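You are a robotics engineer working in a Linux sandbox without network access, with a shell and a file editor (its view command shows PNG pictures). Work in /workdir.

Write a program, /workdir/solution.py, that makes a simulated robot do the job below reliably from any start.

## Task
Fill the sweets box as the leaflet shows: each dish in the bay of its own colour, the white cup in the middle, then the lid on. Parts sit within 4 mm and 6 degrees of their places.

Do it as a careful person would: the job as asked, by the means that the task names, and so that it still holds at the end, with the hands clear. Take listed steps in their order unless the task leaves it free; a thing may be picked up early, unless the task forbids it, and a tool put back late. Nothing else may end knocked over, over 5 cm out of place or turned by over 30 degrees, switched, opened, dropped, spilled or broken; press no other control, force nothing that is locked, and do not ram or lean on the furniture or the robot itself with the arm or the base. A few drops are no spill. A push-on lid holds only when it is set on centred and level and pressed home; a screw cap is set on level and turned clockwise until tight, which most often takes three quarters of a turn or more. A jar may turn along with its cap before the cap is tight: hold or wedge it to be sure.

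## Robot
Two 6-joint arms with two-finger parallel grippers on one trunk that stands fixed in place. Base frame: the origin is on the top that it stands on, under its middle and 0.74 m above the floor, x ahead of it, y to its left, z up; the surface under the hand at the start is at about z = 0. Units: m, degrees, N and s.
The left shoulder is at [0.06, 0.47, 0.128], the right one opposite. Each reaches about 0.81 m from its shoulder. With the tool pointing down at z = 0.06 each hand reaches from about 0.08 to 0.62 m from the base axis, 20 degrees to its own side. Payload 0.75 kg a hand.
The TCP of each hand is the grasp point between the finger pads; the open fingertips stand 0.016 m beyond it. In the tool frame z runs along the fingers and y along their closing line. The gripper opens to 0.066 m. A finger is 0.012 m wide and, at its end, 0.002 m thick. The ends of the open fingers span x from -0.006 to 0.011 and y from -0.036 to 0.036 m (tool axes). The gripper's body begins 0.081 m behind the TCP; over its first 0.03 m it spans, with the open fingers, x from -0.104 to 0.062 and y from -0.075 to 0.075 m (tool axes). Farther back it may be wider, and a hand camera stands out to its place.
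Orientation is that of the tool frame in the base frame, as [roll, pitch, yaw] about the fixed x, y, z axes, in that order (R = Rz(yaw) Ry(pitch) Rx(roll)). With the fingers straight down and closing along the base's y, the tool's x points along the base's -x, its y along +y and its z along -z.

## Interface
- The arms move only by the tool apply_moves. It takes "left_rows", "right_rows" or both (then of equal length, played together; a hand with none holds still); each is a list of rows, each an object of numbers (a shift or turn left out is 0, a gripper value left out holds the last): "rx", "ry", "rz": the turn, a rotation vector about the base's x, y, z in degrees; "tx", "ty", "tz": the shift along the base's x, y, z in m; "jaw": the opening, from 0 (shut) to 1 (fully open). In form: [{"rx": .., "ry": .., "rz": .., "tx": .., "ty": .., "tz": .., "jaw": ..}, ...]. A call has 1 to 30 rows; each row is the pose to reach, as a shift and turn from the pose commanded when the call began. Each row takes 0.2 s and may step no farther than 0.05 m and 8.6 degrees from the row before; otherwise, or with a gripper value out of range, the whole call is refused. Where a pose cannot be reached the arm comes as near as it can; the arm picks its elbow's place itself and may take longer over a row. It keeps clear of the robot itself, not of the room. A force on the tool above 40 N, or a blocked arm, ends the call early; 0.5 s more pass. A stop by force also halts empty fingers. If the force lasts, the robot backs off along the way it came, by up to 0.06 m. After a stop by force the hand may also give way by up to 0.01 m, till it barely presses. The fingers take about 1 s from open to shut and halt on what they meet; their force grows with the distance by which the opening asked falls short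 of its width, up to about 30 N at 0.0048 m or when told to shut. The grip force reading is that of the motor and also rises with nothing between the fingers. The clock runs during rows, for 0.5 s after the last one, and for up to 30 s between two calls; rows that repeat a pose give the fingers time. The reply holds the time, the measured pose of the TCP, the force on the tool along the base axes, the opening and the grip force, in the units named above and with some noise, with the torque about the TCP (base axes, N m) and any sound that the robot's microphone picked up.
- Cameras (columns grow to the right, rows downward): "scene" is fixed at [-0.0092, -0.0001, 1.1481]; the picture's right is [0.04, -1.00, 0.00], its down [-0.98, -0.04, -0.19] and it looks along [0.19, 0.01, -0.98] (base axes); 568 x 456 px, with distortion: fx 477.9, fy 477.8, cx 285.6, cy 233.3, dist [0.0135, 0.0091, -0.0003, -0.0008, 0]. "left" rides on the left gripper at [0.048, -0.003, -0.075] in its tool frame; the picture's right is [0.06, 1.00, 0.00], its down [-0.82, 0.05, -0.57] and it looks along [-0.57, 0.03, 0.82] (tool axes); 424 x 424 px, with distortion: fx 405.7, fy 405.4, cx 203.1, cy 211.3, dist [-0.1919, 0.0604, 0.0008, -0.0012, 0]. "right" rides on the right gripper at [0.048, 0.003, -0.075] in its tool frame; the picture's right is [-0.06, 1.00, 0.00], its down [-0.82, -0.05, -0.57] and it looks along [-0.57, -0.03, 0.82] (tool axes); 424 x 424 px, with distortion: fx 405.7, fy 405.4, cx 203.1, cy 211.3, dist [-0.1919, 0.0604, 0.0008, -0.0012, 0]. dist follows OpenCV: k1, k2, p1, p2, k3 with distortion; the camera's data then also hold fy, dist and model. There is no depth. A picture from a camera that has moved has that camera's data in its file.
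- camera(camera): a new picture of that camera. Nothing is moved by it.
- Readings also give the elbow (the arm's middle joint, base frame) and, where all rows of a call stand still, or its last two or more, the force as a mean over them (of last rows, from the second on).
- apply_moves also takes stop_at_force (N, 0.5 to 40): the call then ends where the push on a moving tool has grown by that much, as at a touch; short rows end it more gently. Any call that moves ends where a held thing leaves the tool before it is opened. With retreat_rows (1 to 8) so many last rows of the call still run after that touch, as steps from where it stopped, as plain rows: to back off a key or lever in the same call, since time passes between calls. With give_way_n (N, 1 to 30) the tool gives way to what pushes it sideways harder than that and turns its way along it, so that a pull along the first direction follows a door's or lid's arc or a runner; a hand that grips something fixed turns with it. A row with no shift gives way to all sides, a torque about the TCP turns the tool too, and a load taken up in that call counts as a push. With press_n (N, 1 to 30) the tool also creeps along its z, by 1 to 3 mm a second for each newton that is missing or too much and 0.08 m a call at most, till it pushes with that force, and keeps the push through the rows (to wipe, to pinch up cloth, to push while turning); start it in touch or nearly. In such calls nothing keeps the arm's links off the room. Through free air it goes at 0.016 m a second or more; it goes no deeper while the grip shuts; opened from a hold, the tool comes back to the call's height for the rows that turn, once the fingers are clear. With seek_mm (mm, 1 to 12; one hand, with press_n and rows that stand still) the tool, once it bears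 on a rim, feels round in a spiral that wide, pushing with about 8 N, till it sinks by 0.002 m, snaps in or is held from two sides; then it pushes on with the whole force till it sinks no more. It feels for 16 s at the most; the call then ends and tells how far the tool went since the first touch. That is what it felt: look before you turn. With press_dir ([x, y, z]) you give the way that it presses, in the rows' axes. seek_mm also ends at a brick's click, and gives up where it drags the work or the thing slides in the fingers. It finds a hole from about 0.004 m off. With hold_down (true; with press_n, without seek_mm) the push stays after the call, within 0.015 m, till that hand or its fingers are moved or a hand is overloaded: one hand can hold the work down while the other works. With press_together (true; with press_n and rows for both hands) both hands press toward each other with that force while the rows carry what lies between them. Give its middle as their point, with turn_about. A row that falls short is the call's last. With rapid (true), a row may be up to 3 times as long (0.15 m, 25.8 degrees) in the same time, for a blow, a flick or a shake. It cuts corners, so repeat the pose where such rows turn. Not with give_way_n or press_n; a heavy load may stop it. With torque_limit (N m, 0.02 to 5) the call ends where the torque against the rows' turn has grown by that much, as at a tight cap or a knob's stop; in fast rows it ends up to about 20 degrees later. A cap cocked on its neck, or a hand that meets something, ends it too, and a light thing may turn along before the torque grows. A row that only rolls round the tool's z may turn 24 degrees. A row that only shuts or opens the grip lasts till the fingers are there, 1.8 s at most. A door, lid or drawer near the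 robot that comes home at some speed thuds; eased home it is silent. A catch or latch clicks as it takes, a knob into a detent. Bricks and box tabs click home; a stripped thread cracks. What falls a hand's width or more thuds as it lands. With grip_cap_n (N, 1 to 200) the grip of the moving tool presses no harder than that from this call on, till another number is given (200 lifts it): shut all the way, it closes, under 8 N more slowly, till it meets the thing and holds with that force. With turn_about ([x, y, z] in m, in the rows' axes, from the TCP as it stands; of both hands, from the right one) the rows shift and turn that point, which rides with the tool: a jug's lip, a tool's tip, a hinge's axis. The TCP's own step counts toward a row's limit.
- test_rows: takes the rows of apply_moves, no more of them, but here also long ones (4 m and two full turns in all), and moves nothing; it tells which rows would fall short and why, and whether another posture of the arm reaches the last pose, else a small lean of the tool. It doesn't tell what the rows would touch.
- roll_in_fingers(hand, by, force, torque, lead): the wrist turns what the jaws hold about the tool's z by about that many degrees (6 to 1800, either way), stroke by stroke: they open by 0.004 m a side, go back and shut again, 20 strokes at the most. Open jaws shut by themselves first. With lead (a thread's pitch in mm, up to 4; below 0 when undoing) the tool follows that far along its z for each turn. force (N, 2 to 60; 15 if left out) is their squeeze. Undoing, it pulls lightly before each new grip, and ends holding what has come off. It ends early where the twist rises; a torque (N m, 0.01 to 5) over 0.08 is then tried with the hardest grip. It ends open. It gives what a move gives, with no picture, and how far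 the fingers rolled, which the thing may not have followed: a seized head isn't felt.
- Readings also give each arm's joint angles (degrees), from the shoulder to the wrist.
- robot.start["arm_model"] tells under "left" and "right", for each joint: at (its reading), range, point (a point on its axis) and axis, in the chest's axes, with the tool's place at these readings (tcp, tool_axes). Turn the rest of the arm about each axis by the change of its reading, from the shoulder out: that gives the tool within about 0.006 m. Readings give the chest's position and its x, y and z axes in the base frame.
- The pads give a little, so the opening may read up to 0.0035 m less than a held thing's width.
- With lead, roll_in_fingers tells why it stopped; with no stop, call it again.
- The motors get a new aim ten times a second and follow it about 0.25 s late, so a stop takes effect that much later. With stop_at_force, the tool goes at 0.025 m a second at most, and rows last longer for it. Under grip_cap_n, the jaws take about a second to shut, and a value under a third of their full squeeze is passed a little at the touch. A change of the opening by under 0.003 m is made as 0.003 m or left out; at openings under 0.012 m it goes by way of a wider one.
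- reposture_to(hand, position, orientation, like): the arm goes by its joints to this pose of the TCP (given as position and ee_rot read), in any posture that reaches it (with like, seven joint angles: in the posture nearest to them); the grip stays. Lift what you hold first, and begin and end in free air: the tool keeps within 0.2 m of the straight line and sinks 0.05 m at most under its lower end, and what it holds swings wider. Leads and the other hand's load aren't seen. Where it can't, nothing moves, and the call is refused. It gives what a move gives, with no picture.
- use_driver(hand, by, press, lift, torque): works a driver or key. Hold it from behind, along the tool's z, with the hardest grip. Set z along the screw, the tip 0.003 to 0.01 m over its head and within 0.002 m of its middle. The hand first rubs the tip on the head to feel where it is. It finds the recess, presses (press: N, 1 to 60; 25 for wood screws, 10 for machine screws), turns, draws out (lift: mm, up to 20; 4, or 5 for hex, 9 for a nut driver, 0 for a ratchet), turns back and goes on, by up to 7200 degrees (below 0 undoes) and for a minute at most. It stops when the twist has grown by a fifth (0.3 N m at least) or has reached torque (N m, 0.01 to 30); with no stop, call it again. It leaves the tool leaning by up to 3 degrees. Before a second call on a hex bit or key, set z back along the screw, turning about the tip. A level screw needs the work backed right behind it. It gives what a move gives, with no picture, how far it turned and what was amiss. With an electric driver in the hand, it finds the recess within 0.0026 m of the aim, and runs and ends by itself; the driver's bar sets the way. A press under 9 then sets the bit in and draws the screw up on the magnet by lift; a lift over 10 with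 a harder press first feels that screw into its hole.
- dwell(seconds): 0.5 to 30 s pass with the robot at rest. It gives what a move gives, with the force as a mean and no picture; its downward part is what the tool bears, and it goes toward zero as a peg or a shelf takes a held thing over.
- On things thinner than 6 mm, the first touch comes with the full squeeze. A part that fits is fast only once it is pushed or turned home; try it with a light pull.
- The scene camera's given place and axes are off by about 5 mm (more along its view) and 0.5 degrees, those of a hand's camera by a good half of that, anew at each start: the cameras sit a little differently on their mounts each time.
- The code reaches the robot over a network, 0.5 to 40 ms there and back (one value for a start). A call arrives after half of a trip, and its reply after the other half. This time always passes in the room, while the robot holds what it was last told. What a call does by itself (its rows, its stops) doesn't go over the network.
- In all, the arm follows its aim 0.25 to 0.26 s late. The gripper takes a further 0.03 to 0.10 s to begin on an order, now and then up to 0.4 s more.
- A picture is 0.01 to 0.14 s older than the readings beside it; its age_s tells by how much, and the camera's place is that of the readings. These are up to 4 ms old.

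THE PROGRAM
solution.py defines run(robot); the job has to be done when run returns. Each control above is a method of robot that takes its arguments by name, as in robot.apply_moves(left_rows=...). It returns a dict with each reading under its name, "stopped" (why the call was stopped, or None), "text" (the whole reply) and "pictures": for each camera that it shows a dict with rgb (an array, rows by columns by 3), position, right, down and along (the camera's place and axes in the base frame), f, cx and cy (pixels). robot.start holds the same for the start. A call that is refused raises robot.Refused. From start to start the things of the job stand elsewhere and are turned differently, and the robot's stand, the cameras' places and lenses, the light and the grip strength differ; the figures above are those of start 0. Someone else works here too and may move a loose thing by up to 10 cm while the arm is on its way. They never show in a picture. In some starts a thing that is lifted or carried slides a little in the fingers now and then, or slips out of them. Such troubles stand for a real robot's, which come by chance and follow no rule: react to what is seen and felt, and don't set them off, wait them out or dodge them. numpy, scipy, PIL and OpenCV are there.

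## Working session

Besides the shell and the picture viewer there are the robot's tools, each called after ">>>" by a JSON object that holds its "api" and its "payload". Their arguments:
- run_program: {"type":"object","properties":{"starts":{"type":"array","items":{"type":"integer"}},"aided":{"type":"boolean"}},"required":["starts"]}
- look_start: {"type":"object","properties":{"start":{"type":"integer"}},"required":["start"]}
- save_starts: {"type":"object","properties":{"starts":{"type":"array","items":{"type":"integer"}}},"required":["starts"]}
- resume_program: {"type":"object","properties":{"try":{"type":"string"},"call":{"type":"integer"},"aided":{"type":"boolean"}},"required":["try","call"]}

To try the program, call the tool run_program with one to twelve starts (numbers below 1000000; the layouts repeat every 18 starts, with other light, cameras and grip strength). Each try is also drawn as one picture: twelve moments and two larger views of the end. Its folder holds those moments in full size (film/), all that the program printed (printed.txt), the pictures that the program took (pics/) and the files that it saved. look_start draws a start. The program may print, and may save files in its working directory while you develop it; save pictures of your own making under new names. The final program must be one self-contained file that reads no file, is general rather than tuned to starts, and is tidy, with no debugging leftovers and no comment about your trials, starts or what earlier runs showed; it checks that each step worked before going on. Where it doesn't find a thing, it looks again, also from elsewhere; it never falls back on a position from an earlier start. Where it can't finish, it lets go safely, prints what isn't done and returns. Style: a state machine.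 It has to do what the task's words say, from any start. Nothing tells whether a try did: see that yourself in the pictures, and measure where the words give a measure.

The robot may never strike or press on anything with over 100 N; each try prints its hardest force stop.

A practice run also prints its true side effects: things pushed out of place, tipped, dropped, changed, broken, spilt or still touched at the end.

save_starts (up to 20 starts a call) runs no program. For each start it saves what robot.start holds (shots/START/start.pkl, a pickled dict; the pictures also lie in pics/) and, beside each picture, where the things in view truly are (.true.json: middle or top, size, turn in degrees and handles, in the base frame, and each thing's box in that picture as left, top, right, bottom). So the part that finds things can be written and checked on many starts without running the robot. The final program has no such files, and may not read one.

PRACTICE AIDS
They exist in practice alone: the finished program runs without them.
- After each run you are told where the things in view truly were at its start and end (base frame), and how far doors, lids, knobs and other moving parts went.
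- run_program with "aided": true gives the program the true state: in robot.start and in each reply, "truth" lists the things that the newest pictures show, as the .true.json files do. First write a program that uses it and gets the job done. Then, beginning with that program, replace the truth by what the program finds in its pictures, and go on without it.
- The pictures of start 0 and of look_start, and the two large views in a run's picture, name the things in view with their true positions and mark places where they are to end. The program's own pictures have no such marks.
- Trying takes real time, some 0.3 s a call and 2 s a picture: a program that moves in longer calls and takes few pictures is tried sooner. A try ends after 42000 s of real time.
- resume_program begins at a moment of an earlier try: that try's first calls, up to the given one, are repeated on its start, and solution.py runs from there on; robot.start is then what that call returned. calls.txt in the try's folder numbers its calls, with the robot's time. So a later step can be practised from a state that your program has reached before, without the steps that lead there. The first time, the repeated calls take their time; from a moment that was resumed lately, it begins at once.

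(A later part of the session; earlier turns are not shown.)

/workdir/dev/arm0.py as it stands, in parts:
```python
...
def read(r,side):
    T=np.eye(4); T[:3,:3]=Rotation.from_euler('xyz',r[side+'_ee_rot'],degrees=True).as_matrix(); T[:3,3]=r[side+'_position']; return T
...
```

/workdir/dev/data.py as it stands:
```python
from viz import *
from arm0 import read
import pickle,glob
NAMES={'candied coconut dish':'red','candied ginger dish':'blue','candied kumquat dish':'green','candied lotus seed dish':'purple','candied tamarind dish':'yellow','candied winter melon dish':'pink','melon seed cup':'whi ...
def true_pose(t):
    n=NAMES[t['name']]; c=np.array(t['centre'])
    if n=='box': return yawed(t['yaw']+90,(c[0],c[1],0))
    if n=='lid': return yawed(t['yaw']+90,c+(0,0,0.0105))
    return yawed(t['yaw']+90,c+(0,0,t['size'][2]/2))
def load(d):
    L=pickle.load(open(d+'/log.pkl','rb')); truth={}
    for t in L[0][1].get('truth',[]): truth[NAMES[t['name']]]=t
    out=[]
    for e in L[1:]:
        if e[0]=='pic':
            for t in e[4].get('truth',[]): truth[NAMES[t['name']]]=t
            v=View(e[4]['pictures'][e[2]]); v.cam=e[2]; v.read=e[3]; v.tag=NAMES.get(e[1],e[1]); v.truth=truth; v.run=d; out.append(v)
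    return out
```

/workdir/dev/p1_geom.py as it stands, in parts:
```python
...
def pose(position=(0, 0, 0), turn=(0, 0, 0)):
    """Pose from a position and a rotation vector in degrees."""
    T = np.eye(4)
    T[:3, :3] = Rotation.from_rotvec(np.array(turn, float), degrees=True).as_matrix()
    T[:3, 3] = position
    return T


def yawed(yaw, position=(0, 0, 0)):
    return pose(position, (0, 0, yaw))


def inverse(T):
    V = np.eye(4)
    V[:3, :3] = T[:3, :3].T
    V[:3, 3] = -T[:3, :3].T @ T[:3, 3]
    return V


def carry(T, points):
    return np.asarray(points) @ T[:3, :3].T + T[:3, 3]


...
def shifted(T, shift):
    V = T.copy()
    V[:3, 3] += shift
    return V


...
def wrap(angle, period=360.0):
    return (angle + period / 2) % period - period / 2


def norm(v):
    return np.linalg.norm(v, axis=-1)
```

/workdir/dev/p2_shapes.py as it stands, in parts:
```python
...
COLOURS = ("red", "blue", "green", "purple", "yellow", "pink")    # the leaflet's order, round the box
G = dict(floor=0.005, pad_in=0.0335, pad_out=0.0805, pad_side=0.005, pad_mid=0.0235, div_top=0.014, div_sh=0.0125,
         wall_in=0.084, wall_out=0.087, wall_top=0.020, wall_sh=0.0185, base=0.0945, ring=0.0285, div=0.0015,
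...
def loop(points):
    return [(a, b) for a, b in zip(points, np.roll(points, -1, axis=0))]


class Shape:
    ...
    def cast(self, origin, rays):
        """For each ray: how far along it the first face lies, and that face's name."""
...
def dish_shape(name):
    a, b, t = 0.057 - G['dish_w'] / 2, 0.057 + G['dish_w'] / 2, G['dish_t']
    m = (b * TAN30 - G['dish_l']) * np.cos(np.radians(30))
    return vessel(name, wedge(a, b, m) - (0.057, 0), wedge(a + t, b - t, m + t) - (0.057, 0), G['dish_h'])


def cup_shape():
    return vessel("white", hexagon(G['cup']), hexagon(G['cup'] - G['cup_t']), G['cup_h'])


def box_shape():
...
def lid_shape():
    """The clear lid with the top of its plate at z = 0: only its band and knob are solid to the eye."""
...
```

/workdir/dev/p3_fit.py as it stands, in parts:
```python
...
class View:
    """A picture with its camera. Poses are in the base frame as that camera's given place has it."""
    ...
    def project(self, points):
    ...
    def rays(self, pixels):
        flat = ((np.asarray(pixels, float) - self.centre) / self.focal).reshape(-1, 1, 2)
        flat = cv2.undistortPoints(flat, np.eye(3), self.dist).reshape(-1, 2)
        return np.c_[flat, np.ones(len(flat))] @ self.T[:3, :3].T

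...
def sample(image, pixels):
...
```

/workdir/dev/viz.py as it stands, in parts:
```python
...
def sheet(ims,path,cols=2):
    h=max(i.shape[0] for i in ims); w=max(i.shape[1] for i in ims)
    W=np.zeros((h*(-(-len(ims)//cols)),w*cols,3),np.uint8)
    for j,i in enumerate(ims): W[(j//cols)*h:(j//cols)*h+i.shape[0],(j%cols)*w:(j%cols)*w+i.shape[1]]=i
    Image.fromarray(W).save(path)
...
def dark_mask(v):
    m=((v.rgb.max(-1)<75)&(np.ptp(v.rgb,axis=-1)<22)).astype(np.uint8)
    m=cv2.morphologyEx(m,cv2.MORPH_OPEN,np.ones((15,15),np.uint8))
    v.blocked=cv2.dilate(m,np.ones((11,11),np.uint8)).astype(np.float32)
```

```bash
cd /workdir/dev; cat > boot.py <<'EOF'
from data import *
import time
def win(x,a,b,c,d): return np.clip((x-a)/(b-a),0,1)*np.clip((d-x)/(d-c),0,1)
W=dict(red=(2,(-16,-8,10,18),(.25,.4,2,3),(.15,.25,2,3)),pink=(335,(-25,-15,12,22),(.1,.18,.55,.7),(.25,.35,2,3)),purple=(270,(-30,-18,22,35),(.12,.25,2,3),(.1,.2,2,3)),
 blue=(222,(-13,-7,15,25),(.25,.35,2,3),(.1,.2,2,3)),green=(120,(-45,-30,35,50),(.18,.3,2,3),(.1,.2,2,3)),yellow=(50,(-9,-4,10,18),(.35,.5,2,3),(.3,.4,2,3)),
 white=(0,(-400,-300,300,400),(-2,-1,.12,.22),(.45,.65,2,3)),gold=(46,(-9,-4,10,18),(.4,.52,2,3),(.3,.4,2,3)))
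def like(v,n):
    h=cv2.cvtColor(cv2.GaussianBlur(v.rgb,(0,0),0.6)/255,cv2.COLOR_RGB2HSV); c,a,b,d=W[n]
    return (win(wrap(h[...,0]-c),*a)*win(h[...,1],*b)*win(h[...,2],*d)).astype(np.float32)
def rimpts(shape,n=60):
    r=shape.rim; t=np.linspace(0,1,n//len(r),endpoint=False)[:,None]
    return np.vstack([a+(b-a)*t for a,b in loop(r)])
def search(v,shape,col,T0,yaws,rad=0.05):
    L=cv2.GaussianBlur(like(v,col),(0,0),1.5); P=rimpts(shape); inner=P*0.55
    g=np.stack(np.meshgrid(np.arange(-rad,rad,.002),np.arange(-rad,rad,.002),[0]),-1).reshape(-1,1,3)
    out=[]
    for y in yaws:
        T=T0@yawed(y); s=sample(L,v.project(carry(T,P)+g)).mean(1)-sample(L,v.project(carry(T,inner)+g)).mean(1)
        out.append((s.max(),shifted(T,g[s.argmax(),0])))
    return max(out,key=lambda o:o[0])
if __name__=='__main__':
    res=[]
    for st in (1,2,3,4):
        for i,v in enumerate(load(f'../runs/005_start{st}')):
            if v.tag not in COLOURS+('white','lid','box'): continue
            dark_mask(v); T0=true_pose(v.truth[v.tag]); best=None
            if v.tag=='box':
                sh=box_shape(); starts=[shifted(T0,(a,b,0)) for a in(-.01,0,.01) for b in (-.01,0,.01)]; R=(25,16,10,6,4,3,2)
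            else:
                sh=lid_shape() if v.tag=='lid' else cup_shape() if v.tag=='white' else dish_shape(v.tag)
                s,T=search(v,sh,'gold' if v.tag=='lid' else v.tag,T0,np.arange(-8,9,4) if v.tag in COLOURS else np.arange(0,60,4))
                starts=[T@pose(turn=t) for t in [(0,0,0)]+[(12*np.cos(a),12*np.sin(a),0) for a in np.arange(8)*np.pi/4]]; R=(10,6,4,3,2)
            for T in starts:
                f=fit(v,sh,T,reaches=R,trust=(.02,15))
                if best is None or f.count>best.count: best=f
            d=gap(T0,best.T); print(st,i,v.tag,round(best.share,2),best.count,np.round(d[0]*1000),np.round(d[1],1),v.truth[v.tag]['tilt'])
            res.append((v.run,i,v.tag,best.T,best.share))
    pickle.dump(res,open('boot.pkl','wb'))
EOF
python boot.py | awk '{printf "%s | ", $0; if (NR%2==0) print ""}'
```

```text
1 9 red 0.98 172 [ -2. -10.   0.] [-2.4 -2.1 -0.2] 0 | 1 10 red 0.77 247 [-3. -4.  1.] [-2.5  1.6 -0.8] 0 | 
1 11 blue 0.98 158 [ -6. -10.   1.] [ -2.4 -14.7   0.7] 15 | 1 12 blue 0.92 229 [-8. -4. -0.] [ -1.9 -14.1   1.7] 15 | 
1 13 green 0.98 156 [ 3. -7.  2.] [-2.1 -1.1 -0.7] 0 | 1 14 green 0.94 251 [ 2. -2.  1.] [-2.4 -1.  -0.5] 0 | 
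1 15 purple 0.99 152 [ 4. -4. -1.] [-9.4  4.1 -0.6] 10 | 1 16 purple 0.98 247 [ 1. -0.  0.] [-9.   4.3 -0.3] 10 | 
1 17 yellow 0.91 157 [ 1. -7.  1.] [-3.3 -1.9 -1.1] 0 | 1 18 yellow 0.77 242 [ 1. -5.  2.] [-3.1 -1.7 -0.3] 0 | 
1 19 pink 0.97 176 [ -4. -11.   2.] [-2.9 -0.2 -0.6] 0 | 1 20 pink 0.7 172 [-3. -8.  1.] [-3.5 -0.  -0.1] 0 | 
1 21 box 0.74 414 [ -3. -12.   4.] [-0.8  0.7 -1.4] 0 | 1 22 box 0.66 407 [-2. -9.  4.] [-1.5 -0.7 -0.7] 0 | 
1 23 box 0.76 398 [12. -1. -5.] [-1.6 -1.3 -1.8] 0 | 1 24 box 0.68 357 [ 3.  2. -5.] [-1.9 -2.  -1.4] 0 | 
1 25 white 0.77 99 [ 8. -2. -5.] [-0.6 -2.1 -1.9] 0 | 1 26 white 0.56 105 [ 3.  1. -4.] [-2.4 -1.  58.6] 0 | 
1 27 lid 0.98 271 [  4. -12.   3.] [ 2.9  2.1 -1.3] 5 | 1 28 lid 0.87 262 [ 3. -8.  1.] [ 2.9  2.1 -1. ] 5 | 
1 29 lid 0.93 224 [ 3. -4.  0.] [ 3.5  2.1 -0.8] 5 | 2 9 red 0.97 152 [10. -5. -1.] [-0.3 -3.5  3.8] 0 | 
2 10 red 0.94 260 [ -1. -10.  -0.] [-1.1 -2.6  3.1] 0 | 2 11 blue 0.99 177 [ 7. -3.  1.] [  0.7 -12.4   4.2] 10 | 
2 12 blue 0.93 270 [-1. -6.  1.] [  0.4 -11.6   3.2] 10 | 2 13 green 0.93 165 [7. 4. 1.] [ 0.9 -2.7  4.1] 0 | 
2 14 green 0.9 285 [-0. -0. -0.] [ 2.6 -2.4  4.1] 0 | 2 15 purple 0.98 166 [7. 4. 1.] [ 1.6 -3.2  4.8] 0 | 
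2 16 purple 0.94 285 [ 2. -4.  2.] [ 1.1 -2.1  4. ] 0 | 2 17 yellow 1.0 164 [10.  2. -0.] [1.4 5.8 5.7] 10 | 
2 18 yellow 0.87 234 [ 3. -3. -1.] [0.8 6.3 5.1] 10 | 2 19 pink 0.96 174 [10. -7. -2.] [-0.9 -3.3  4.7] 0 | 
2 20 pink 0.84 194 [ 2. -6. -2.] [-0.7 -2.6  4.2] 0 | 2 21 box 0.74 418 [ 8. -6.  2.] [ 1.6 -2.2  5. ] 0 | 
2 22 box 0.59 369 [ 2. -9.  3.] [ 0.  -2.4  4.2] 0 | 2 23 box 0.76 412 [-17.   5.   5.] [ 0.9  3.8 -0.6] 0 | 
2 24 box 0.7 365 [-9.  0.  5.] [ 1.9  3.1 -1.6] 0 | 2 25 white 0.85 93 [-19.   9.   4.] [ 3.3 -5.3 -0.6] 13 | 
2 26 white 0.63 136 [-15.   4.   6.] [ 3.3 -9.9 -1.7] 13 | 2 27 lid 0.75 210 [-11.  16.  -2.] [ 1.7 -0.9  0.1] 0 | 
2 28 lid 0.64 211 [ -4.  12. -16.] [-6.2 -7.9 -2.1] 0 | 2 29 lid 0.57 121 [-5.  7.  1.] [ 3.7 -1.8 58.9] 0 | 
3 9 red 0.95 161 [-3.  6.  2.] [  2.1 -11.9   0.7] 14 | 3 10 red 0.87 236 [-1.  3.  3.] [  2.2 -12.8   1.1] 14 | 
3 11 blue 0.98 196 [-1.  4.  1.] [-0.1  1.3  1.7] 0 | 3 12 blue 0.97 265 [-1.  5.  3.] [-0.6  1.6  1.5] 0 | 
3 13 green 0.98 187 [1. 4. 2.] [0.2 1.5 1.2] 0 | 3 14 green 0.93 268 [2. 1. 4.] [0.4 1.5 1.2] 0 | 
3 15 purple 0.99 169 [-3.  5. -1.] [-8.9  0.9  1.3] 9 | 3 16 purple 0.84 216 [-5.  3.  2.] [-8.7  0.7  1.4] 9 | 
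3 17 yellow 0.99 164 [-3.  7. -0.] [-12.    4.2   0.8] 12 | 3 18 yellow 0.44 120 [-2.  5. -1.] [-4.8  1.   3.3] 12 | 
3 19 pink 0.96 177 [2. 6. 3.] [0.5 1.6 0.9] 0 | 3 20 pink 0.93 253 [3. 5. 4.] [0.3 0.7 1.5] 0 | 
3 21 box 0.74 408 [-0.  8.  3.] [1.9 2.5 0.5] 0 | 3 22 box 0.7 440 [3. 5. 5.] [1.5 1.7 0.5] 0 | 
3 23 box 0.78 395 [15. -4. -4.] [-2.4 -2.4 -1.7] 0 | 3 24 box 0.61 340 [ 5.  4. -2.] [-2.  -1.3 -1.4] 0 | 
3 25 white 0.9 120 [ 9. -4. -5.] [ -3.1 -13.8   0.7] 13 | 3 26 white 0.8 152 [ 2. -1. -6.] [ -1.7 -15.7   1.2] 13 | 
3 27 lid 0.97 248 [  6. -18.   4.] [-3.8  0.6 57.7] 0 | 3 28 lid 0.97 268 [  3. -16.  -2.] [-4.2 -0.8 -1.5] 0 | 
3 29 lid 0.73 178 [ 2. -6.  1.] [-0.1 -0.3 -0.8] 0 | 4 9 red 0.96 150 [ 13. -14.  -5.] [-1.9 -3.1  4.3] 0 | 
4 10 red 0.99 227 [ 6. -7. -5.] [-1.2 -2.5  4.2] 0 | 4 11 blue 0.98 174 [14.  5. -1.] [ 0.8 -3.2  3.9] 0 | 
4 12 blue 0.87 250 [ 8. -0. -2.] [ 2.  -3.2  3.8] 0 | 4 13 green 0.9 151 [16. -9. -6.] [13.7 -2.7  4.9] 13 | 
4 14 green 0.68 190 [ 8. -5. -5.] [11.3 -2.7  3.5] 13 | 4 15 purple 0.99 160 [14.  6. -2.] [ 0.2 -3.3  3.3] 0 | 
4 16 purple 0.97 261 [ 8.  3. -3.] [ 0.5 -2.9  2.7] 0 | 4 17 yellow 0.86 141 [18.  8. -3.] [1.6 7.5 4.9] 12 | 
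4 18 yellow 0.5 138 [10. -2. -4.] [-3.5  5.1  3.5] 12 | 4 19 pink 0.97 168 [14. -7. -6.] [-0.9 -2.   2.8] 0 | 
4 20 pink 0.98 255 [ 6. -1. -4.] [ 0.3 -2.8  3. ] 0 | 4 21 box 0.78 434 [16. -9. -2.] [ 1.4 -2.3  5. ] 0 | 
4 22 box 0.68 434 [  8. -11.  -2.] [ 1.3 -2.9  4.4] 0 | 4 23 box 0.73 381 [ 2. 11.  6.] [ 0.3 -0.7 -0.7] 0 | 
4 24 box 0.7 388 [1. 8. 3.] [ 1.8 -1.3 -0.5] 0 | 4 25 white 0.88 122 [2. 4. 3.] [ 1.  -2.2 -1.2] 0 | 
4 26 white 0.82 168 [-1.  7.  3.] [ 1.1 -2.1 -1.2] 0 | 4 27 lid 0.81 231 [7. 1. 4.] [-2.2 -3.2 -1.7] 0 | 
4 28 lid 0.75 227 [ 5. -1. -2.] [-7.2 -3.9 -2.1] 0 | 4 29 lid 0.45 136 [12. -5.  1.] [ 3.1 -0.4 -1. ] 0 | 
```

```bash
cd /workdir/dev; cat > ba.py <<'EOF'
from data import *
import sys, p2_shapes
G=p2_shapes.G
res=pickle.load(open('boot.pkl','rb')); VV={d:load(d) for d in set(r[0] for r in res)}
def make(tag): return box_shape() if tag=='box' else lid_shape() if tag=='lid' else cup_shape() if tag=='white' else dish_shape(tag)
def ba(items,keys,iters=4,R=(3,2)):
    for it in range(iters):
        shapes={t:make(t) for t in set(i[1] for i in items)}; dE={}
        for k in keys:
            G[k]+=1e-5; dE[k]={t:(make(t).edges-shapes[t].edges)/1e-5 for t in shapes}; G[k]-=1e-5
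        H=np.zeros((len(keys)+1,)*2); b=np.zeros(len(keys)+1); E=[]; sh=[]
        for item in items:
            v,tag,T=item; f=fit(v,shapes[tag],T,reaches=R); item[2]=T=f.T
            if f.count<50: continue
            P,N,goal,err,faces,edge=f.debug; sh.append(f.share)
            e=shapes[tag].edges[edge]; al=(norm(P-e[:,0])/norm(e[:,1]-e[:,0]))[:,None]
            m=lambda T,P:(v.project(carry(T,P))*N).sum(1)
            Jp=np.array([(m(T@pose(n[:3],n[3:]),P)-m(T,P))/n.sum() for n in np.diag([1e-4]*3+[.05]*3)]).T
            Jg=np.array([(m(T,P+1e-4*(dE[k][tag][edge,0]*(1-al)+dE[k][tag][edge,1]*al))-m(T,P))/0.1 for k in keys]+[np.ones(len(P))]).T
            w=1/(1+(err/0.8)**2)**2; A=Jp.T@(Jp*w[:,None]); Pj=Jg-Jp@np.linalg.solve(A,Jp.T@(Jg*w[:,None]))
            H+=Pj.T@(Pj*w[:,None]); b+=Pj.T@(w*err); E.append(err)
        x=-np.linalg.solve(H+np.eye(len(b)),b)
        for k,d in zip(keys,x): G[k]+=d/1000
        print(it,'share',np.mean(sh).round(3),'mad',np.median(abs(np.concatenate(E))).round(3),'bias',x[-1].round(2),{k:round(G[k]*1000,2) for k in keys})
def items(tags,ms):
    out=[]
    for d,i,t,T,s in res:
        if t in tags and s>ms: v=VV[d][i]; dark_mask(v); out.append([v,t,T])
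    return out
ba(items(COLOURS,0.75),['dish_w','dish_h','dish_t'])
ba(items(['white'],0.5),['cup_h','cup_t'])
I=items(['box'],0.5)
L=pickle.load(open('../runs/004_start0/log.pkl','rb')); r0=pickle.load(open('/tmp/res.pkl','rb'))
for t,c,l,g in L[:5]: v=View(g['pictures'][c]); dark_mask(v); I.append([v,'box',r0[t]])
ba(I,['floor','pad_in','pad_out','pad_side','pad_mid','div_top','div_sh','wall_in','wall_out','wall_sh','ring','div'],6)
G['band_h']=0.002
ba(items(['lid'],0.7),['band','band_h','knob_c','knob_h'],5,(5,3,2))
EOF
python ba.py
```

```text
0 share 0.935 mad 0.266 bias 0.3 {'dish_w': np.float64(51.0), 'dish_h': np.float64(29.0), 'dish_t': np.float64(2.93)}
1 share 0.903 mad 0.24 bias 0.34 {'dish_w': np.float64(51.0), 'dish_h': np.float64(28.67), 'dish_t': np.float64(2.86)}
2 share 0.849 mad 0.239 bias 0.37 {'dish_w': np.float64(51.0), 'dish_h': np.float64(28.59), 'dish_t': np.float64(2.79)}
3 share 0.796 mad 0.236 bias 0.4 {'dish_w': np.float64(50.99), 'dish_h': np.float64(28.56), 'dish_t': np.float64(2.72)}
0 share 0.782 mad 0.273 bias 0.13 {'cup_h': np.float64(42.38), 'cup_t': np.float64(3.32)}
1 share 0.948 mad 0.168 bias 0.09 {'cup_h': np.float64(42.04), 'cup_t': np.float64(3.41)}
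2 share 0.959 mad 0.111 bias 0.06 {'cup_h': np.float64(41.89), 'cup_t': np.float64(3.45)}
3 share 0.965 mad 0.107 bias 0.05 {'cup_h': np.float64(41.83), 'cup_t': np.float64(3.46)}
0 share 0.699 mad 0.433 bias 0.08 {'floor': np.float64(5.54), 'pad_in': np.float64(33.27), 'pad_out': np.float64(80.42), 'pad_side': np.float64(4.87), 'pad_mid': np.float64(23.36), 'div_top': np.float64(15.46), 'div_sh': np.float64(14.36), 'wall_in': np.float64(83.86), 'wall_out': np.float64(87.23), 'wall_sh': np.float64(18.14), 'ring': np.float64(28.46), 'div': np.float64(1.03)}
1 share 0.803 mad 0.371 bias 0.05 {'floor': np.float64(5.76), 'pad_in': np.float64(33.08), 'pad_out': np.float64(80.32), 'pad_side': np.float64(4.73), 'pad_mid': np.float64(23.29), 'div_top': np.float64(16.32), 'div_sh': np.float64(14.9), 'wall_in': np.float64(83.78), 'wall_out': np.float64(87.18), 'wall_sh': np.float64(18.1), 'ring': np.float64(28.41), 'div': np.float64(1.08)}
2 share 0.872 mad 0.304 bias -0.03 {'floor': np.float64(5.86), 'pad_in': np.float64(32.82), 'pad_out': np.float64(80.23), 'pad_side': np.float64(4.54), 'pad_mid': np.float64(23.28), 'div_top': np.float64(16.71), 'div_sh': np.float64(14.07), 'wall_in': np.float64(83.66), 'wall_out': np.float64(87.07), 'wall_sh': np.float64(18.04), 'ring': np.float64(28.35), 'div': np.float64(1.76)}
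3 share 0.906 mad 0.203 bias -0.01 {'floor': np.float64(5.93), 'pad_in': np.float64(32.67), 'pad_out': np.float64(80.13), 'pad_side': np.float64(4.46), 'pad_mid': np.float64(23.25), 'div_top': np.float64(16.92), 'div_sh': np.float64(13.71), 'wall_in': np.float64(83.57), 'wall_out': np.float64(86.97), 'wall_sh': np.float64(17.93), 'ring': np.float64(28.29), 'div': np.float64(2.07)}
4 share 0.92 mad 0.165 bias -0.01 {'floor': np.float64(5.94), 'pad_in': np.float64(32.61), 'pad_out': np.float64(80.05), 'pad_side': np.float64(4.44), 'pad_mid': np.float64(23.23), 'div_top': np.float64(17.0), 'div_sh': np.float64(13.68), 'wall_in': np.float64(83.38), 'wall_out': np.float64(86.91), 'wall_sh': np.float64(17.76), 'ring': np.float64(28.23), 'div': np.float64(2.14)}
5 share 0.925 mad 0.163 bias -0.01 {'floor': np.float64(5.88), 'pad_in': np.float64(32.59), 'pad_out': np.float64(79.99), 'pad_side': np.float64(4.43), 'pad_mid': np.float64(23.21), 'div_top': np.float64(16.96), 'div_sh': np.float64(13.64), 'wall_in': np.float64(83.26), 'wall_out': np.float64(86.69), 'wall_sh': np.float64(17.78), 'ring': np.float64(28.2), 'div': np.float64(2.14)}
0 share 0.799 mad 0.188 bias -0.12 {'band': np.float64(4.91), 'band_h': np.float64(1.43), 'knob_c': np.float64(1.95), 'knob_h': np.float64(28.58)}
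1 share 0.843 mad 0.194 bias 0.04 {'band': np.float64(4.67), 'band_h': np.float64(0.85), 'knob_c': np.float64(1.97), 'knob_h': np.float64(28.28)}
2 share 0.878 mad 0.144 bias 0.22 {'band': np.float64(4.42), 'band_h': np.float64(0.2), 'knob_c': np.float64(2.12), 'knob_h': np.float64(28.29)}
3 share 0.833 mad 0.205 bias 0.14 {'band': np.float64(4.44), 'band_h': np.float64(0.05), 'knob_c': np.float64(2.16), 'knob_h': np.float64(28.44)}
4 share 0.838 mad 0.188 bias 0.15 {'band': np.float64(4.45), 'band_h': np.float64(0.01), 'knob_c': np.float64(2.19), 'knob_h': np.float64(28.53)}
```

```bash
cd /workdir/dev; python - <<'EOF'
import re
s=open('p2_shapes.py').read()
a=s.index('G = dict('); b=s.index('TAN30')
s=s[:a]+'''G = dict(floor=0.0059, pad_in=0.0326, pad_out=0.080, pad_side=0.00443, pad_mid=0.0232, div_top=0.017, div_sh=0.0136,
         wall_in=0.0833, wall_out=0.0867, wall_top=0.020, wall_sh=0.0178, base=0.0945, ring=0.0282, div=0.0021,
         dish_w=0.051, dish_l=0.04417, dish_h=0.0286, dish_t=0.003, cup=0.0255, cup_h=0.0418, cup_t=0.00346,
         lid=0.0912, lid_h=0.0505, band=0.0046, knob_r=0.011, knob_h=0.0285, knob_c=0.0021)
'''+s[b:]
open('p2_shapes.py','w').write(s)
s=open('ba.py').read()
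s=s.replace("+[np.ones(len(P))]","+[np.zeros(len(P))]").replace("round(G[k]*1000,2)","round(float(G[k]*1000),2)").replace("        print(it,","        if it==iters-1: print(it,")
s=s.replace("G['band_h']=0.002\n","").replace("'band','band_h',","'band',").replace("'ring','div'],6","'ring','div','wall_top'],6")
open('ba.py','w').write(s)
EOF
python ba.py
cat > t4.py <<'EOF'
from data import *
from scipy.optimize import least_squares
def corners(v):
    m=(cv2.GaussianBlur(v.rgb,(0,0),.7).max(-1)<85).astype(np.uint8); m=cv2.morphologyEx(m,cv2.MORPH_OPEN,np.ones((3,3),np.uint8))
    n,l=cv2.connectedComponents(m); out=[]
    for seed in ((230,15),(230,408)):
        c=max(cv2.findContours((l==l[seed]).astype(np.uint8),cv2.RETR_EXTERNAL,cv2.CHAIN_APPROX_NONE)[0],key=len)
        out.append(cv2.approxPolyDP(c,1.5,True)[:,0])
    return out
for d,idx in ((3,(0,1,2)),(4,(0,1,2)),(1,(0,1,2))):
    V=load(f'../runs/005_start{d}')
    for i in idx:
        v=V[i]; print(d,v.cam,v.read[v.cam+'_width'],[c.tolist() for c in corners(v)])
v=V[0]; print((inverse(read(v.read,'left'))@v.T).round(4)); v=V[4]; print((inverse(read(v.read,'right'))@v.T).round(4))
V=load('../runs/005_start4')
sheet([cv2.resize((255*(V[i].rgb/255)**0.5).astype(np.uint8),None,fx=1.3,fy=1.3) for i in (0,1,2)],'/tmp/a.png',3)
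EOF
python t4.py
```

```text
3 share 0.961 mad 0.142 bias -0.0 {'dish_w': 51.01, 'dish_h': 28.6, 'dish_t': 3.31}
3 share 0.992 mad 0.109 bias -0.0 {'cup_h': 41.39, 'cup_t': 3.53}
5 share 0.939 mad 0.157 bias -0.0 {'floor': 4.65, 'pad_in': 32.55, 'pad_out': 79.91, 'pad_side': 4.42, 'pad_mid': 23.19, 'div_top': 15.82, 'div_sh': 12.42, 'wall_in': 83.29, 'wall_out': 85.04, 'wall_sh': 18.15, 'ring': 28.11, 'div': 2.17, 'wall_top': 19.22}
4 share 0.889 mad 0.14 bias -0.0 {'band': 4.68, 'knob_c': 1.87, 'knob_h': 28.17}
3 left 0.066 [[[40, 0], [11, 0], [33, 36], [37, 37], [36, 40], [40, 50], [37, 53], [0, 54], [0, 63], [51, 63], [52, 60], [59, 69], [33, 128], [27, 135], [24, 135], [24, 130], [22, 130], [18, 138], [12, 139], [0, 126], [0, 139], [2, 141], [0, 143], [0, 377], [3, 373], [11, 343], [34, 278], [36, 276], [44, 280], [47, 278], [47, 276], [38, 272], [37, 268], [77, 164], [73, 125], [64, 125], [44, 131], [36, 130], [38, 121], [59, 82], [66, 75], [68, 55], [76, 61]], [[364, 137], [361, 142], [352, 142], [344, 179], [373, 263], [410, 389], [416, 414], [410, 423], [423, 423], [423, 166], [368, 146], [365, 143], [366, 137]]]
3 left 0.051 [[[6, 0], [27, 27], [38, 47], [31, 51], [0, 52], [0, 66], [38, 68], [44, 75], [42, 87], [20, 134], [13, 138], [0, 125], [0, 140], [9, 150], [8, 153], [0, 147], [0, 423], [28, 423], [34, 404], [36, 402], [42, 403], [42, 400], [37, 399], [37, 393], [42, 384], [41, 379], [44, 370], [47, 368], [62, 375], [62, 363], [58, 366], [53, 363], [56, 360], [53, 363], [50, 362], [51, 358], [48, 356], [48, 352], [108, 160], [105, 126], [101, 125], [36, 143], [77, 59], [41, 0]], [[373, 63], [372, 68], [367, 67], [373, 75], [373, 82], [370, 88], [364, 130], [365, 136], [360, 145], [352, 143], [358, 149], [355, 150], [329, 139], [323, 139], [315, 177], [350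, 296], [381, 423], [423, 423], [423, 285], [414, 272], [415, 270], [423, 276], [423, 168], [417, 165], [413, 173], [364, 152], [379, 61]]]
3 left 0.0219 [[[167, 129], [161, 128], [127, 140], [0, 192], [0, 423], [112, 423], [117, 403], [120, 401], [129, 404], [128, 400], [133, 400], [131, 397], [127, 397], [125, 400], [121, 399], [118, 396], [121, 388], [142, 397], [143, 400], [135, 398], [136, 403], [153, 400], [154, 389], [140, 382], [133, 381], [129, 389], [127, 387], [127, 378], [123, 375], [123, 370], [126, 366], [126, 353], [137, 301], [140, 297], [142, 282], [146, 277], [144, 269], [167, 166]], [[263, 135], [258, 174], [284, 304], [304, 423], [423, 423], [423, 406], [419, 404], [409, 379], [393, 350], [398, 348], [423, 356], [423, 172], [416, 170], [410, 187], [402, 194], [399, 194], [272, 136]]]
4 left 0.066 [[[74, 140], [0, 163], [0, 403], [18, 344], [23, 339], [26, 331], [27, 319], [31, 312], [35, 293], [40, 285], [51, 247], [67, 210], [68, 201], [78, 175]], [[335, 156], [327, 187], [360, 297], [391, 422], [423, 423], [423, 286], [417, 278], [418, 275], [423, 278], [423, 192], [356, 162]]]
4 left 0.051 [[[103, 141], [0, 176], [0, 423], [33, 422], [57, 332], [65, 313], [67, 299], [106, 176]], [[307, 153], [304, 163], [299, 166], [301, 170], [301, 183], [297, 195], [301, 194], [304, 197], [344, 361], [357, 423], [423, 423], [423, 335], [407, 310], [409, 308], [423, 323], [423, 205], [314, 154]]]
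4 left 0.022 [[[161, 144], [155, 144], [35, 197], [32, 196], [28, 186], [16, 187], [0, 184], [0, 191], [7, 195], [12, 194], [15, 196], [17, 194], [22, 198], [20, 202], [0, 213], [0, 423], [175, 423], [175, 412], [121, 411], [112, 409], [122, 353], [161, 178]], [[0, 0], [0, 183], [16, 186], [28, 185], [33, 196], [155, 143], [162, 144], [162, 178], [123, 353], [113, 409], [175, 411], [176, 423], [285, 423], [265, 296], [262, 291], [250, 288], [252, 284], [261, 284], [262, 273], [255, 244], [254, 223], [246, 181], [246, 156], [251, 148], [256, 148], [283, 162], [308, 167], [311, 169], [310, 174], [321, 183], [423, 238], [423, 0]]]
1 left 0.066 [[[77, 124], [33, 133], [0, 143], [0, 383], [7, 367], [23, 314], [30, 303], [31, 291], [43, 266], [47, 247], [53, 237], [59, 214], [81, 160]], [[350, 142], [341, 176], [353, 208], [391, 330], [413, 410], [414, 423], [423, 423], [423, 167], [376, 149]]]
1 left 0.051 [[[107, 125], [0, 155], [0, 423], [30, 423], [37, 403], [46, 407], [48, 412], [56, 412], [58, 409], [59, 398], [42, 390], [40, 385], [84, 240], [87, 237], [95, 204], [110, 162]], [[322, 139], [315, 164], [314, 176], [345, 282], [379, 423], [423, 423], [423, 288], [404, 261], [407, 259], [423, 274], [423, 177]]]
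1 left 0.022 [[[168, 128], [162, 128], [0, 188], [0, 423], [130, 423], [133, 404], [165, 404], [169, 396], [168, 385], [128, 384], [123, 386], [121, 379], [168, 165]], [[186, 174], [186, 178], [201, 175], [202, 178], [211, 180], [218, 177], [218, 173], [223, 170], [228, 170], [231, 167], [235, 169], [237, 163], [242, 164], [250, 159], [256, 159], [256, 170], [259, 175], [255, 178], [254, 182], [259, 180], [261, 184], [304, 423], [423, 423], [423, 415], [420, 414], [420, 409], [415, 403], [404, 372], [382, 332], [383, 329], [423, 337], [423, 204], [268, 135], [263, 135], [261, 148], [258, 153], [205, 166]]]
[[ 5.980e-02 -8.166e-01 -5.742e-01  4.780e-02]
 [ 9.982e-01  4.850e-02  3.490e-02 -2.700e-03]
 [-7.000e-04 -5.752e-01  8.180e-01 -7.530e-02]
 [ 0.000e+00  0.000e+00  0.000e+00  1.000e+00]]
[[-6.020e-02 -8.163e-01 -5.745e-01  4.750e-02]
 [ 9.982e-01 -4.940e-02 -3.450e-02  3.500e-03]
 [-2.000e-04 -5.755e-01  8.178e-01 -7.600e-02]
 [ 0.000e+00  0.000e+00  0.000e+00  1.000e+00]]
```

View /tmp/a.png

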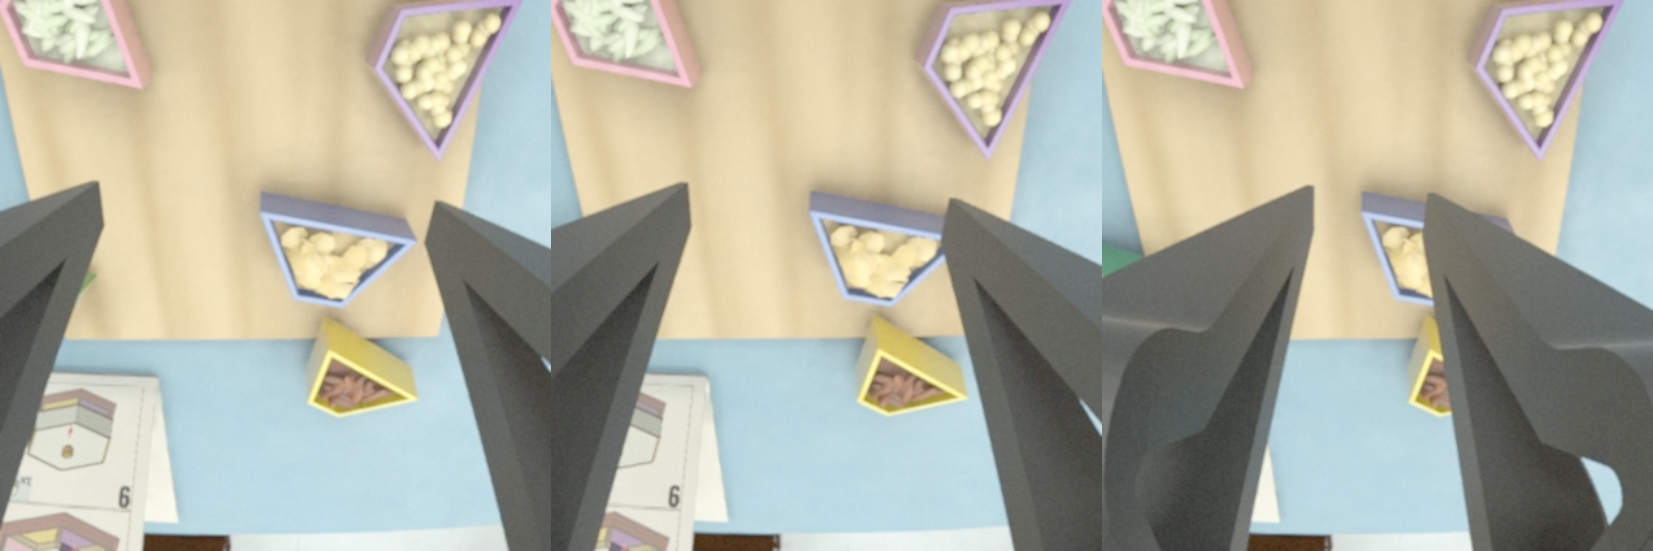

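```bash
cd /workdir/dev; sed -i 's/dish_t=0.003,/dish_t=0.0033,/; s/cup_h=0.0418, cup_t=0.00346/cup_h=0.0415, cup_t=0.0035/; s/wall_out=0.0867/wall_out=0.0862/; s/wall_sh=0.0178/wall_sh=0.0183/; s/band=0.0046/band=0.0047/; s/knob_h=0.0285, knob_c=0.0021/knob_h=0.0283, knob_c=0.0019/' p2_shapes.py; cat > t5.py <<'EOF'
from data import *
import collections
res=pickle.load(open('boot.pkl','rb')); VV={d:load(d) for d in set(r[0] for r in res)}
def make(tag): return box_shape() if tag=='box' else lid_shape() if tag=='lid' else cup_shape() if tag=='white' else dish_shape(tag)
S=collections.defaultdict(list)
def wb(v):
    h=cv2.cvtColor(v.rgb/255,cv2.COLOR_RGB2HSV); m=(h[...,0]>188)&(h[...,0]<213)&(h[...,1]>0.2)&(h[...,2]>0.35)
    if m.sum()<3000: return None
    c=np.median(v.rgb[m],0); g=np.array([0.72,1,1.17])/(c/c[1]); return g
gains={}
for d,V in VV.items():
    for cam in ('left','right','scene'):
        g=np.array([x for x in (wb(v) for v in V if v.cam==cam) if x is not None]); gains[d,cam]=np.median(g,0); print(d[-6:],cam,np.median(g,0).round(2),g.std(0).round(3),end='; ')
    print()
for d,i,t,T,s in res:
    if s<0.65: continue
    v=VV[d][i]; dark_mask(v); sh=make(t); T=fit(v,sh,T,reaches=(3,2)).T
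    px=np.stack(np.meshgrid(np.arange(0,424,2.),np.arange(0,424,2.)),-1).reshape(-1,2)
    f=sh.cast(carry(inverse(T),v.T[:3,3]),v.rays(px)@T[:3,:3])[1].reshape(212,212)
    hsv=cv2.cvtColor(np.clip(v.rgb[::2,::2]*gains[d,v.cam].astype(np.float32)/255,0,2),cv2.COLOR_RGB2HSV)
    for n in set(f.ravel()):
        m=(cv2.erode((f==n).astype(np.uint8),np.ones((2,2) if 'rim' in n or 'band' in n else (3,3),np.uint8))>0)&(v.blocked[::2,::2]<.5)
        c=hsv[m]
        if n=='around':
            tb=(c[:,0]>170)&(c[:,0]<215)&(c[:,1]>.1); bd=(c[:,0]>20)&(c[:,0]<60)&(c[:,1]>.15); S['table'].append(c[tb][::20]); S['board'].append(c[bd][::20])
        else: S[(t+' '+n) if n=='sweets' else n].append(c)
for n in sorted(S):
    c=np.vstack(S[n]); mh=np.degrees(np.angle(np.exp(1j*np.radians(c[:,0])).mean())); h=wrap(c[:,0]-mh)+mh
    q=lambda x,k:np.percentile(x,[3,15,50,85,97]).round(k).tolist()
    print('%-14s'%n,'H',[int(x) for x in q(h,0)],'S',[int(x) for x in q(c[:,1]*100,0)],'V',[int(x) for x in q(c[:,2]*100,0)])
EOF
python t5.py
```

```text
start1 left [0.94 1.   1.05] [0.021 0.    0.007]; start1 right [0.94 1.   1.04] [0.01  0.    0.005]; start1 scene [0.94 1.   1.03] [0. 0. 0.]; 
start3 left [1.04 1.   0.96] [0.026 0.    0.013]; start3 right [0.98 1.   1.01] [0.018 0.    0.004]; start3 scene [0.96 1.   1.01] [0. 0. 0.]; 
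start2 left [0.97 1.   1.05] [0.023 0.    0.008]; start2 right [0.93 1.   1.06] [0.014 0.    0.006]; start2 scene [0.95 1.   1.05] [0. 0. 0.]; 
start4 left [0.97 1.   1.08] [0.023 0.    0.007]; start4 right [0.96 1.   1.07] [0.016 0.    0.006]; start4 scene [0.98 1.   1.08] [0. 0. 0.]; 
blue pad       H [-141, -140, -139, -138, -138] S [53, 57, 63, 66, 67] V [43, 53, 67, 88, 104]
blue rim       H [-141, -140, -139, -137, -136] S [25, 35, 50, 63, 66] V [58, 64, 75, 85, 93]
blue sweets    H [38, 41, 44, 46, 47] S [30, 38, 43, 49, 52] V [30, 48, 74, 86, 93]
blue wall      H [-153, -151, -125, 5, 21] S [10, 13, 24, 54, 56] V [23, 33, 38, 46, 57]
board          H [34, 38, 41, 45, 53] S [20, 32, 36, 41, 66] V [34, 55, 71, 84, 92]
divider        H [3, 16, 38, 45, 50] S [52, 60, 69, 89, 100] V [18, 24, 42, 63, 87]
gold band      H [45, 46, 53, 70, 193] S [7, 17, 47, 61, 63] V [56, 68, 90, 99, 100]
gold disc      H [47, 48, 64, 69, 72] S [13, 35, 44, 59, 59] V [81, 91, 97, 100, 100]
green pad      H [131, 132, 133, 134, 136] S [42, 45, 53, 55, 57] V [32, 40, 51, 67, 80]
green rim      H [100, 125, 132, 136, 143] S [26, 31, 42, 53, 56] V [44, 48, 59, 76, 88]
green sweets   H [24, 25, 26, 29, 35] S [65, 70, 75, 81, 84] V [27, 43, 70, 89, 94]
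green wall     H [51, 73, 85, 154, 169] S [38, 42, 46, 55, 64] V [22, 32, 38, 44, 56]
knob           H [36, 37, 42, 49, 69] S [32, 53, 69, 78, 82] V [42, 47, 56, 85, 100]
lacquer        H [-37, -6, 3, 12, 37] S [15, 39, 63, 88, 96] V [14, 21, 33, 46, 60]
pink pad       H [-96, -56, -25, -22, -21] S [15, 17, 32, 36, 38] V [63, 73, 86, 94, 102]
pink rim       H [-49, -32, -25, -21, -17] S [13, 21, 30, 34, 37] V [68, 74, 89, 95, 97]
pink sweets    H [18, 78, 93, 103, 112] S [8, 11, 13, 18, 21] V [33, 47, 70, 93, 100]
pink wall      H [-103, -71, -51, 6, 9] S [18, 19, 22, 37, 39] V [39, 44, 56, 62, 68]
purple pad     H [-98, -96, -94, -92, -91] S [42, 45, 51, 55, 57] V [34, 44, 58, 79, 90]
purple rim     H [-122, -106, -101, -93, -89] S [15, 23, 27, 39, 54] V [44, 56, 78, 89, 97]
purple sweets  H [35, 45, 49, 53, 61] S [22, 27, 32, 39, 46] V [25, 40, 64, 88, 97]
purple wall    H [-138, -124, -82, -48, -15] S [21, 27, 36, 43, 46] V [23, 25, 38, 46, 51]
red pad        H [1, 2, 2, 3, 3] S [49, 53, 61, 69, 70] V [55, 66, 81, 93, 94]
red rim        H [-3, 1, 2, 3, 9] S [34, 41, 55, 67, 71] V [56, 60, 75, 84, 91]
red sweets     H [-20, 6, 80, 105, 168] S [3, 4, 10, 16, 23] V [33, 48, 74, 95, 100]
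red wall       H [-67, -13, 7, 21, 29] S [17, 42, 56, 67, 74] V [35, 40, 46, 55, 67]
table          H [-163, -158, -157, -156, -154] S [19, 35, 39, 41, 43] V [41, 55, 71, 85, 98]
white pad      H [96, 133, 177, 205, 208] S [1, 2, 5, 10, 13] V [60, 73, 91, 104, 106]
white rim      H [-291, -195, -162, -154, -137] S [1, 3, 5, 11, 13] V [75, 86, 90, 104, 106]
white sweets   H [0, 1, 2, 4, 7] S [33, 56, 63, 68, 76] V [21, 30, 49, 64, 76]
white wall     H [25, 48, 162, 200, 203] S [4, 6, 13, 21, 25] V [38, 44, 55, 64, 77]
yellow pad     H [48, 49, 51, 65, 68] S [49, 62, 70, 78, 79] V [61, 70, 85, 98, 100]
yellow rim     H [47, 52, 54, 59, 66] S [34, 43, 53, 71, 77] V [72, 85, 91, 94, 95]
yellow sweets  H [13, 15, 18, 22, 41] S [37, 42, 49, 59, 72] V [16, 22, 33, 44, 52]
yellow wall    H [46, 46, 47, 51, 69] S [26, 55, 75, 79, 92] V [35, 45, 56, 60, 75]
```

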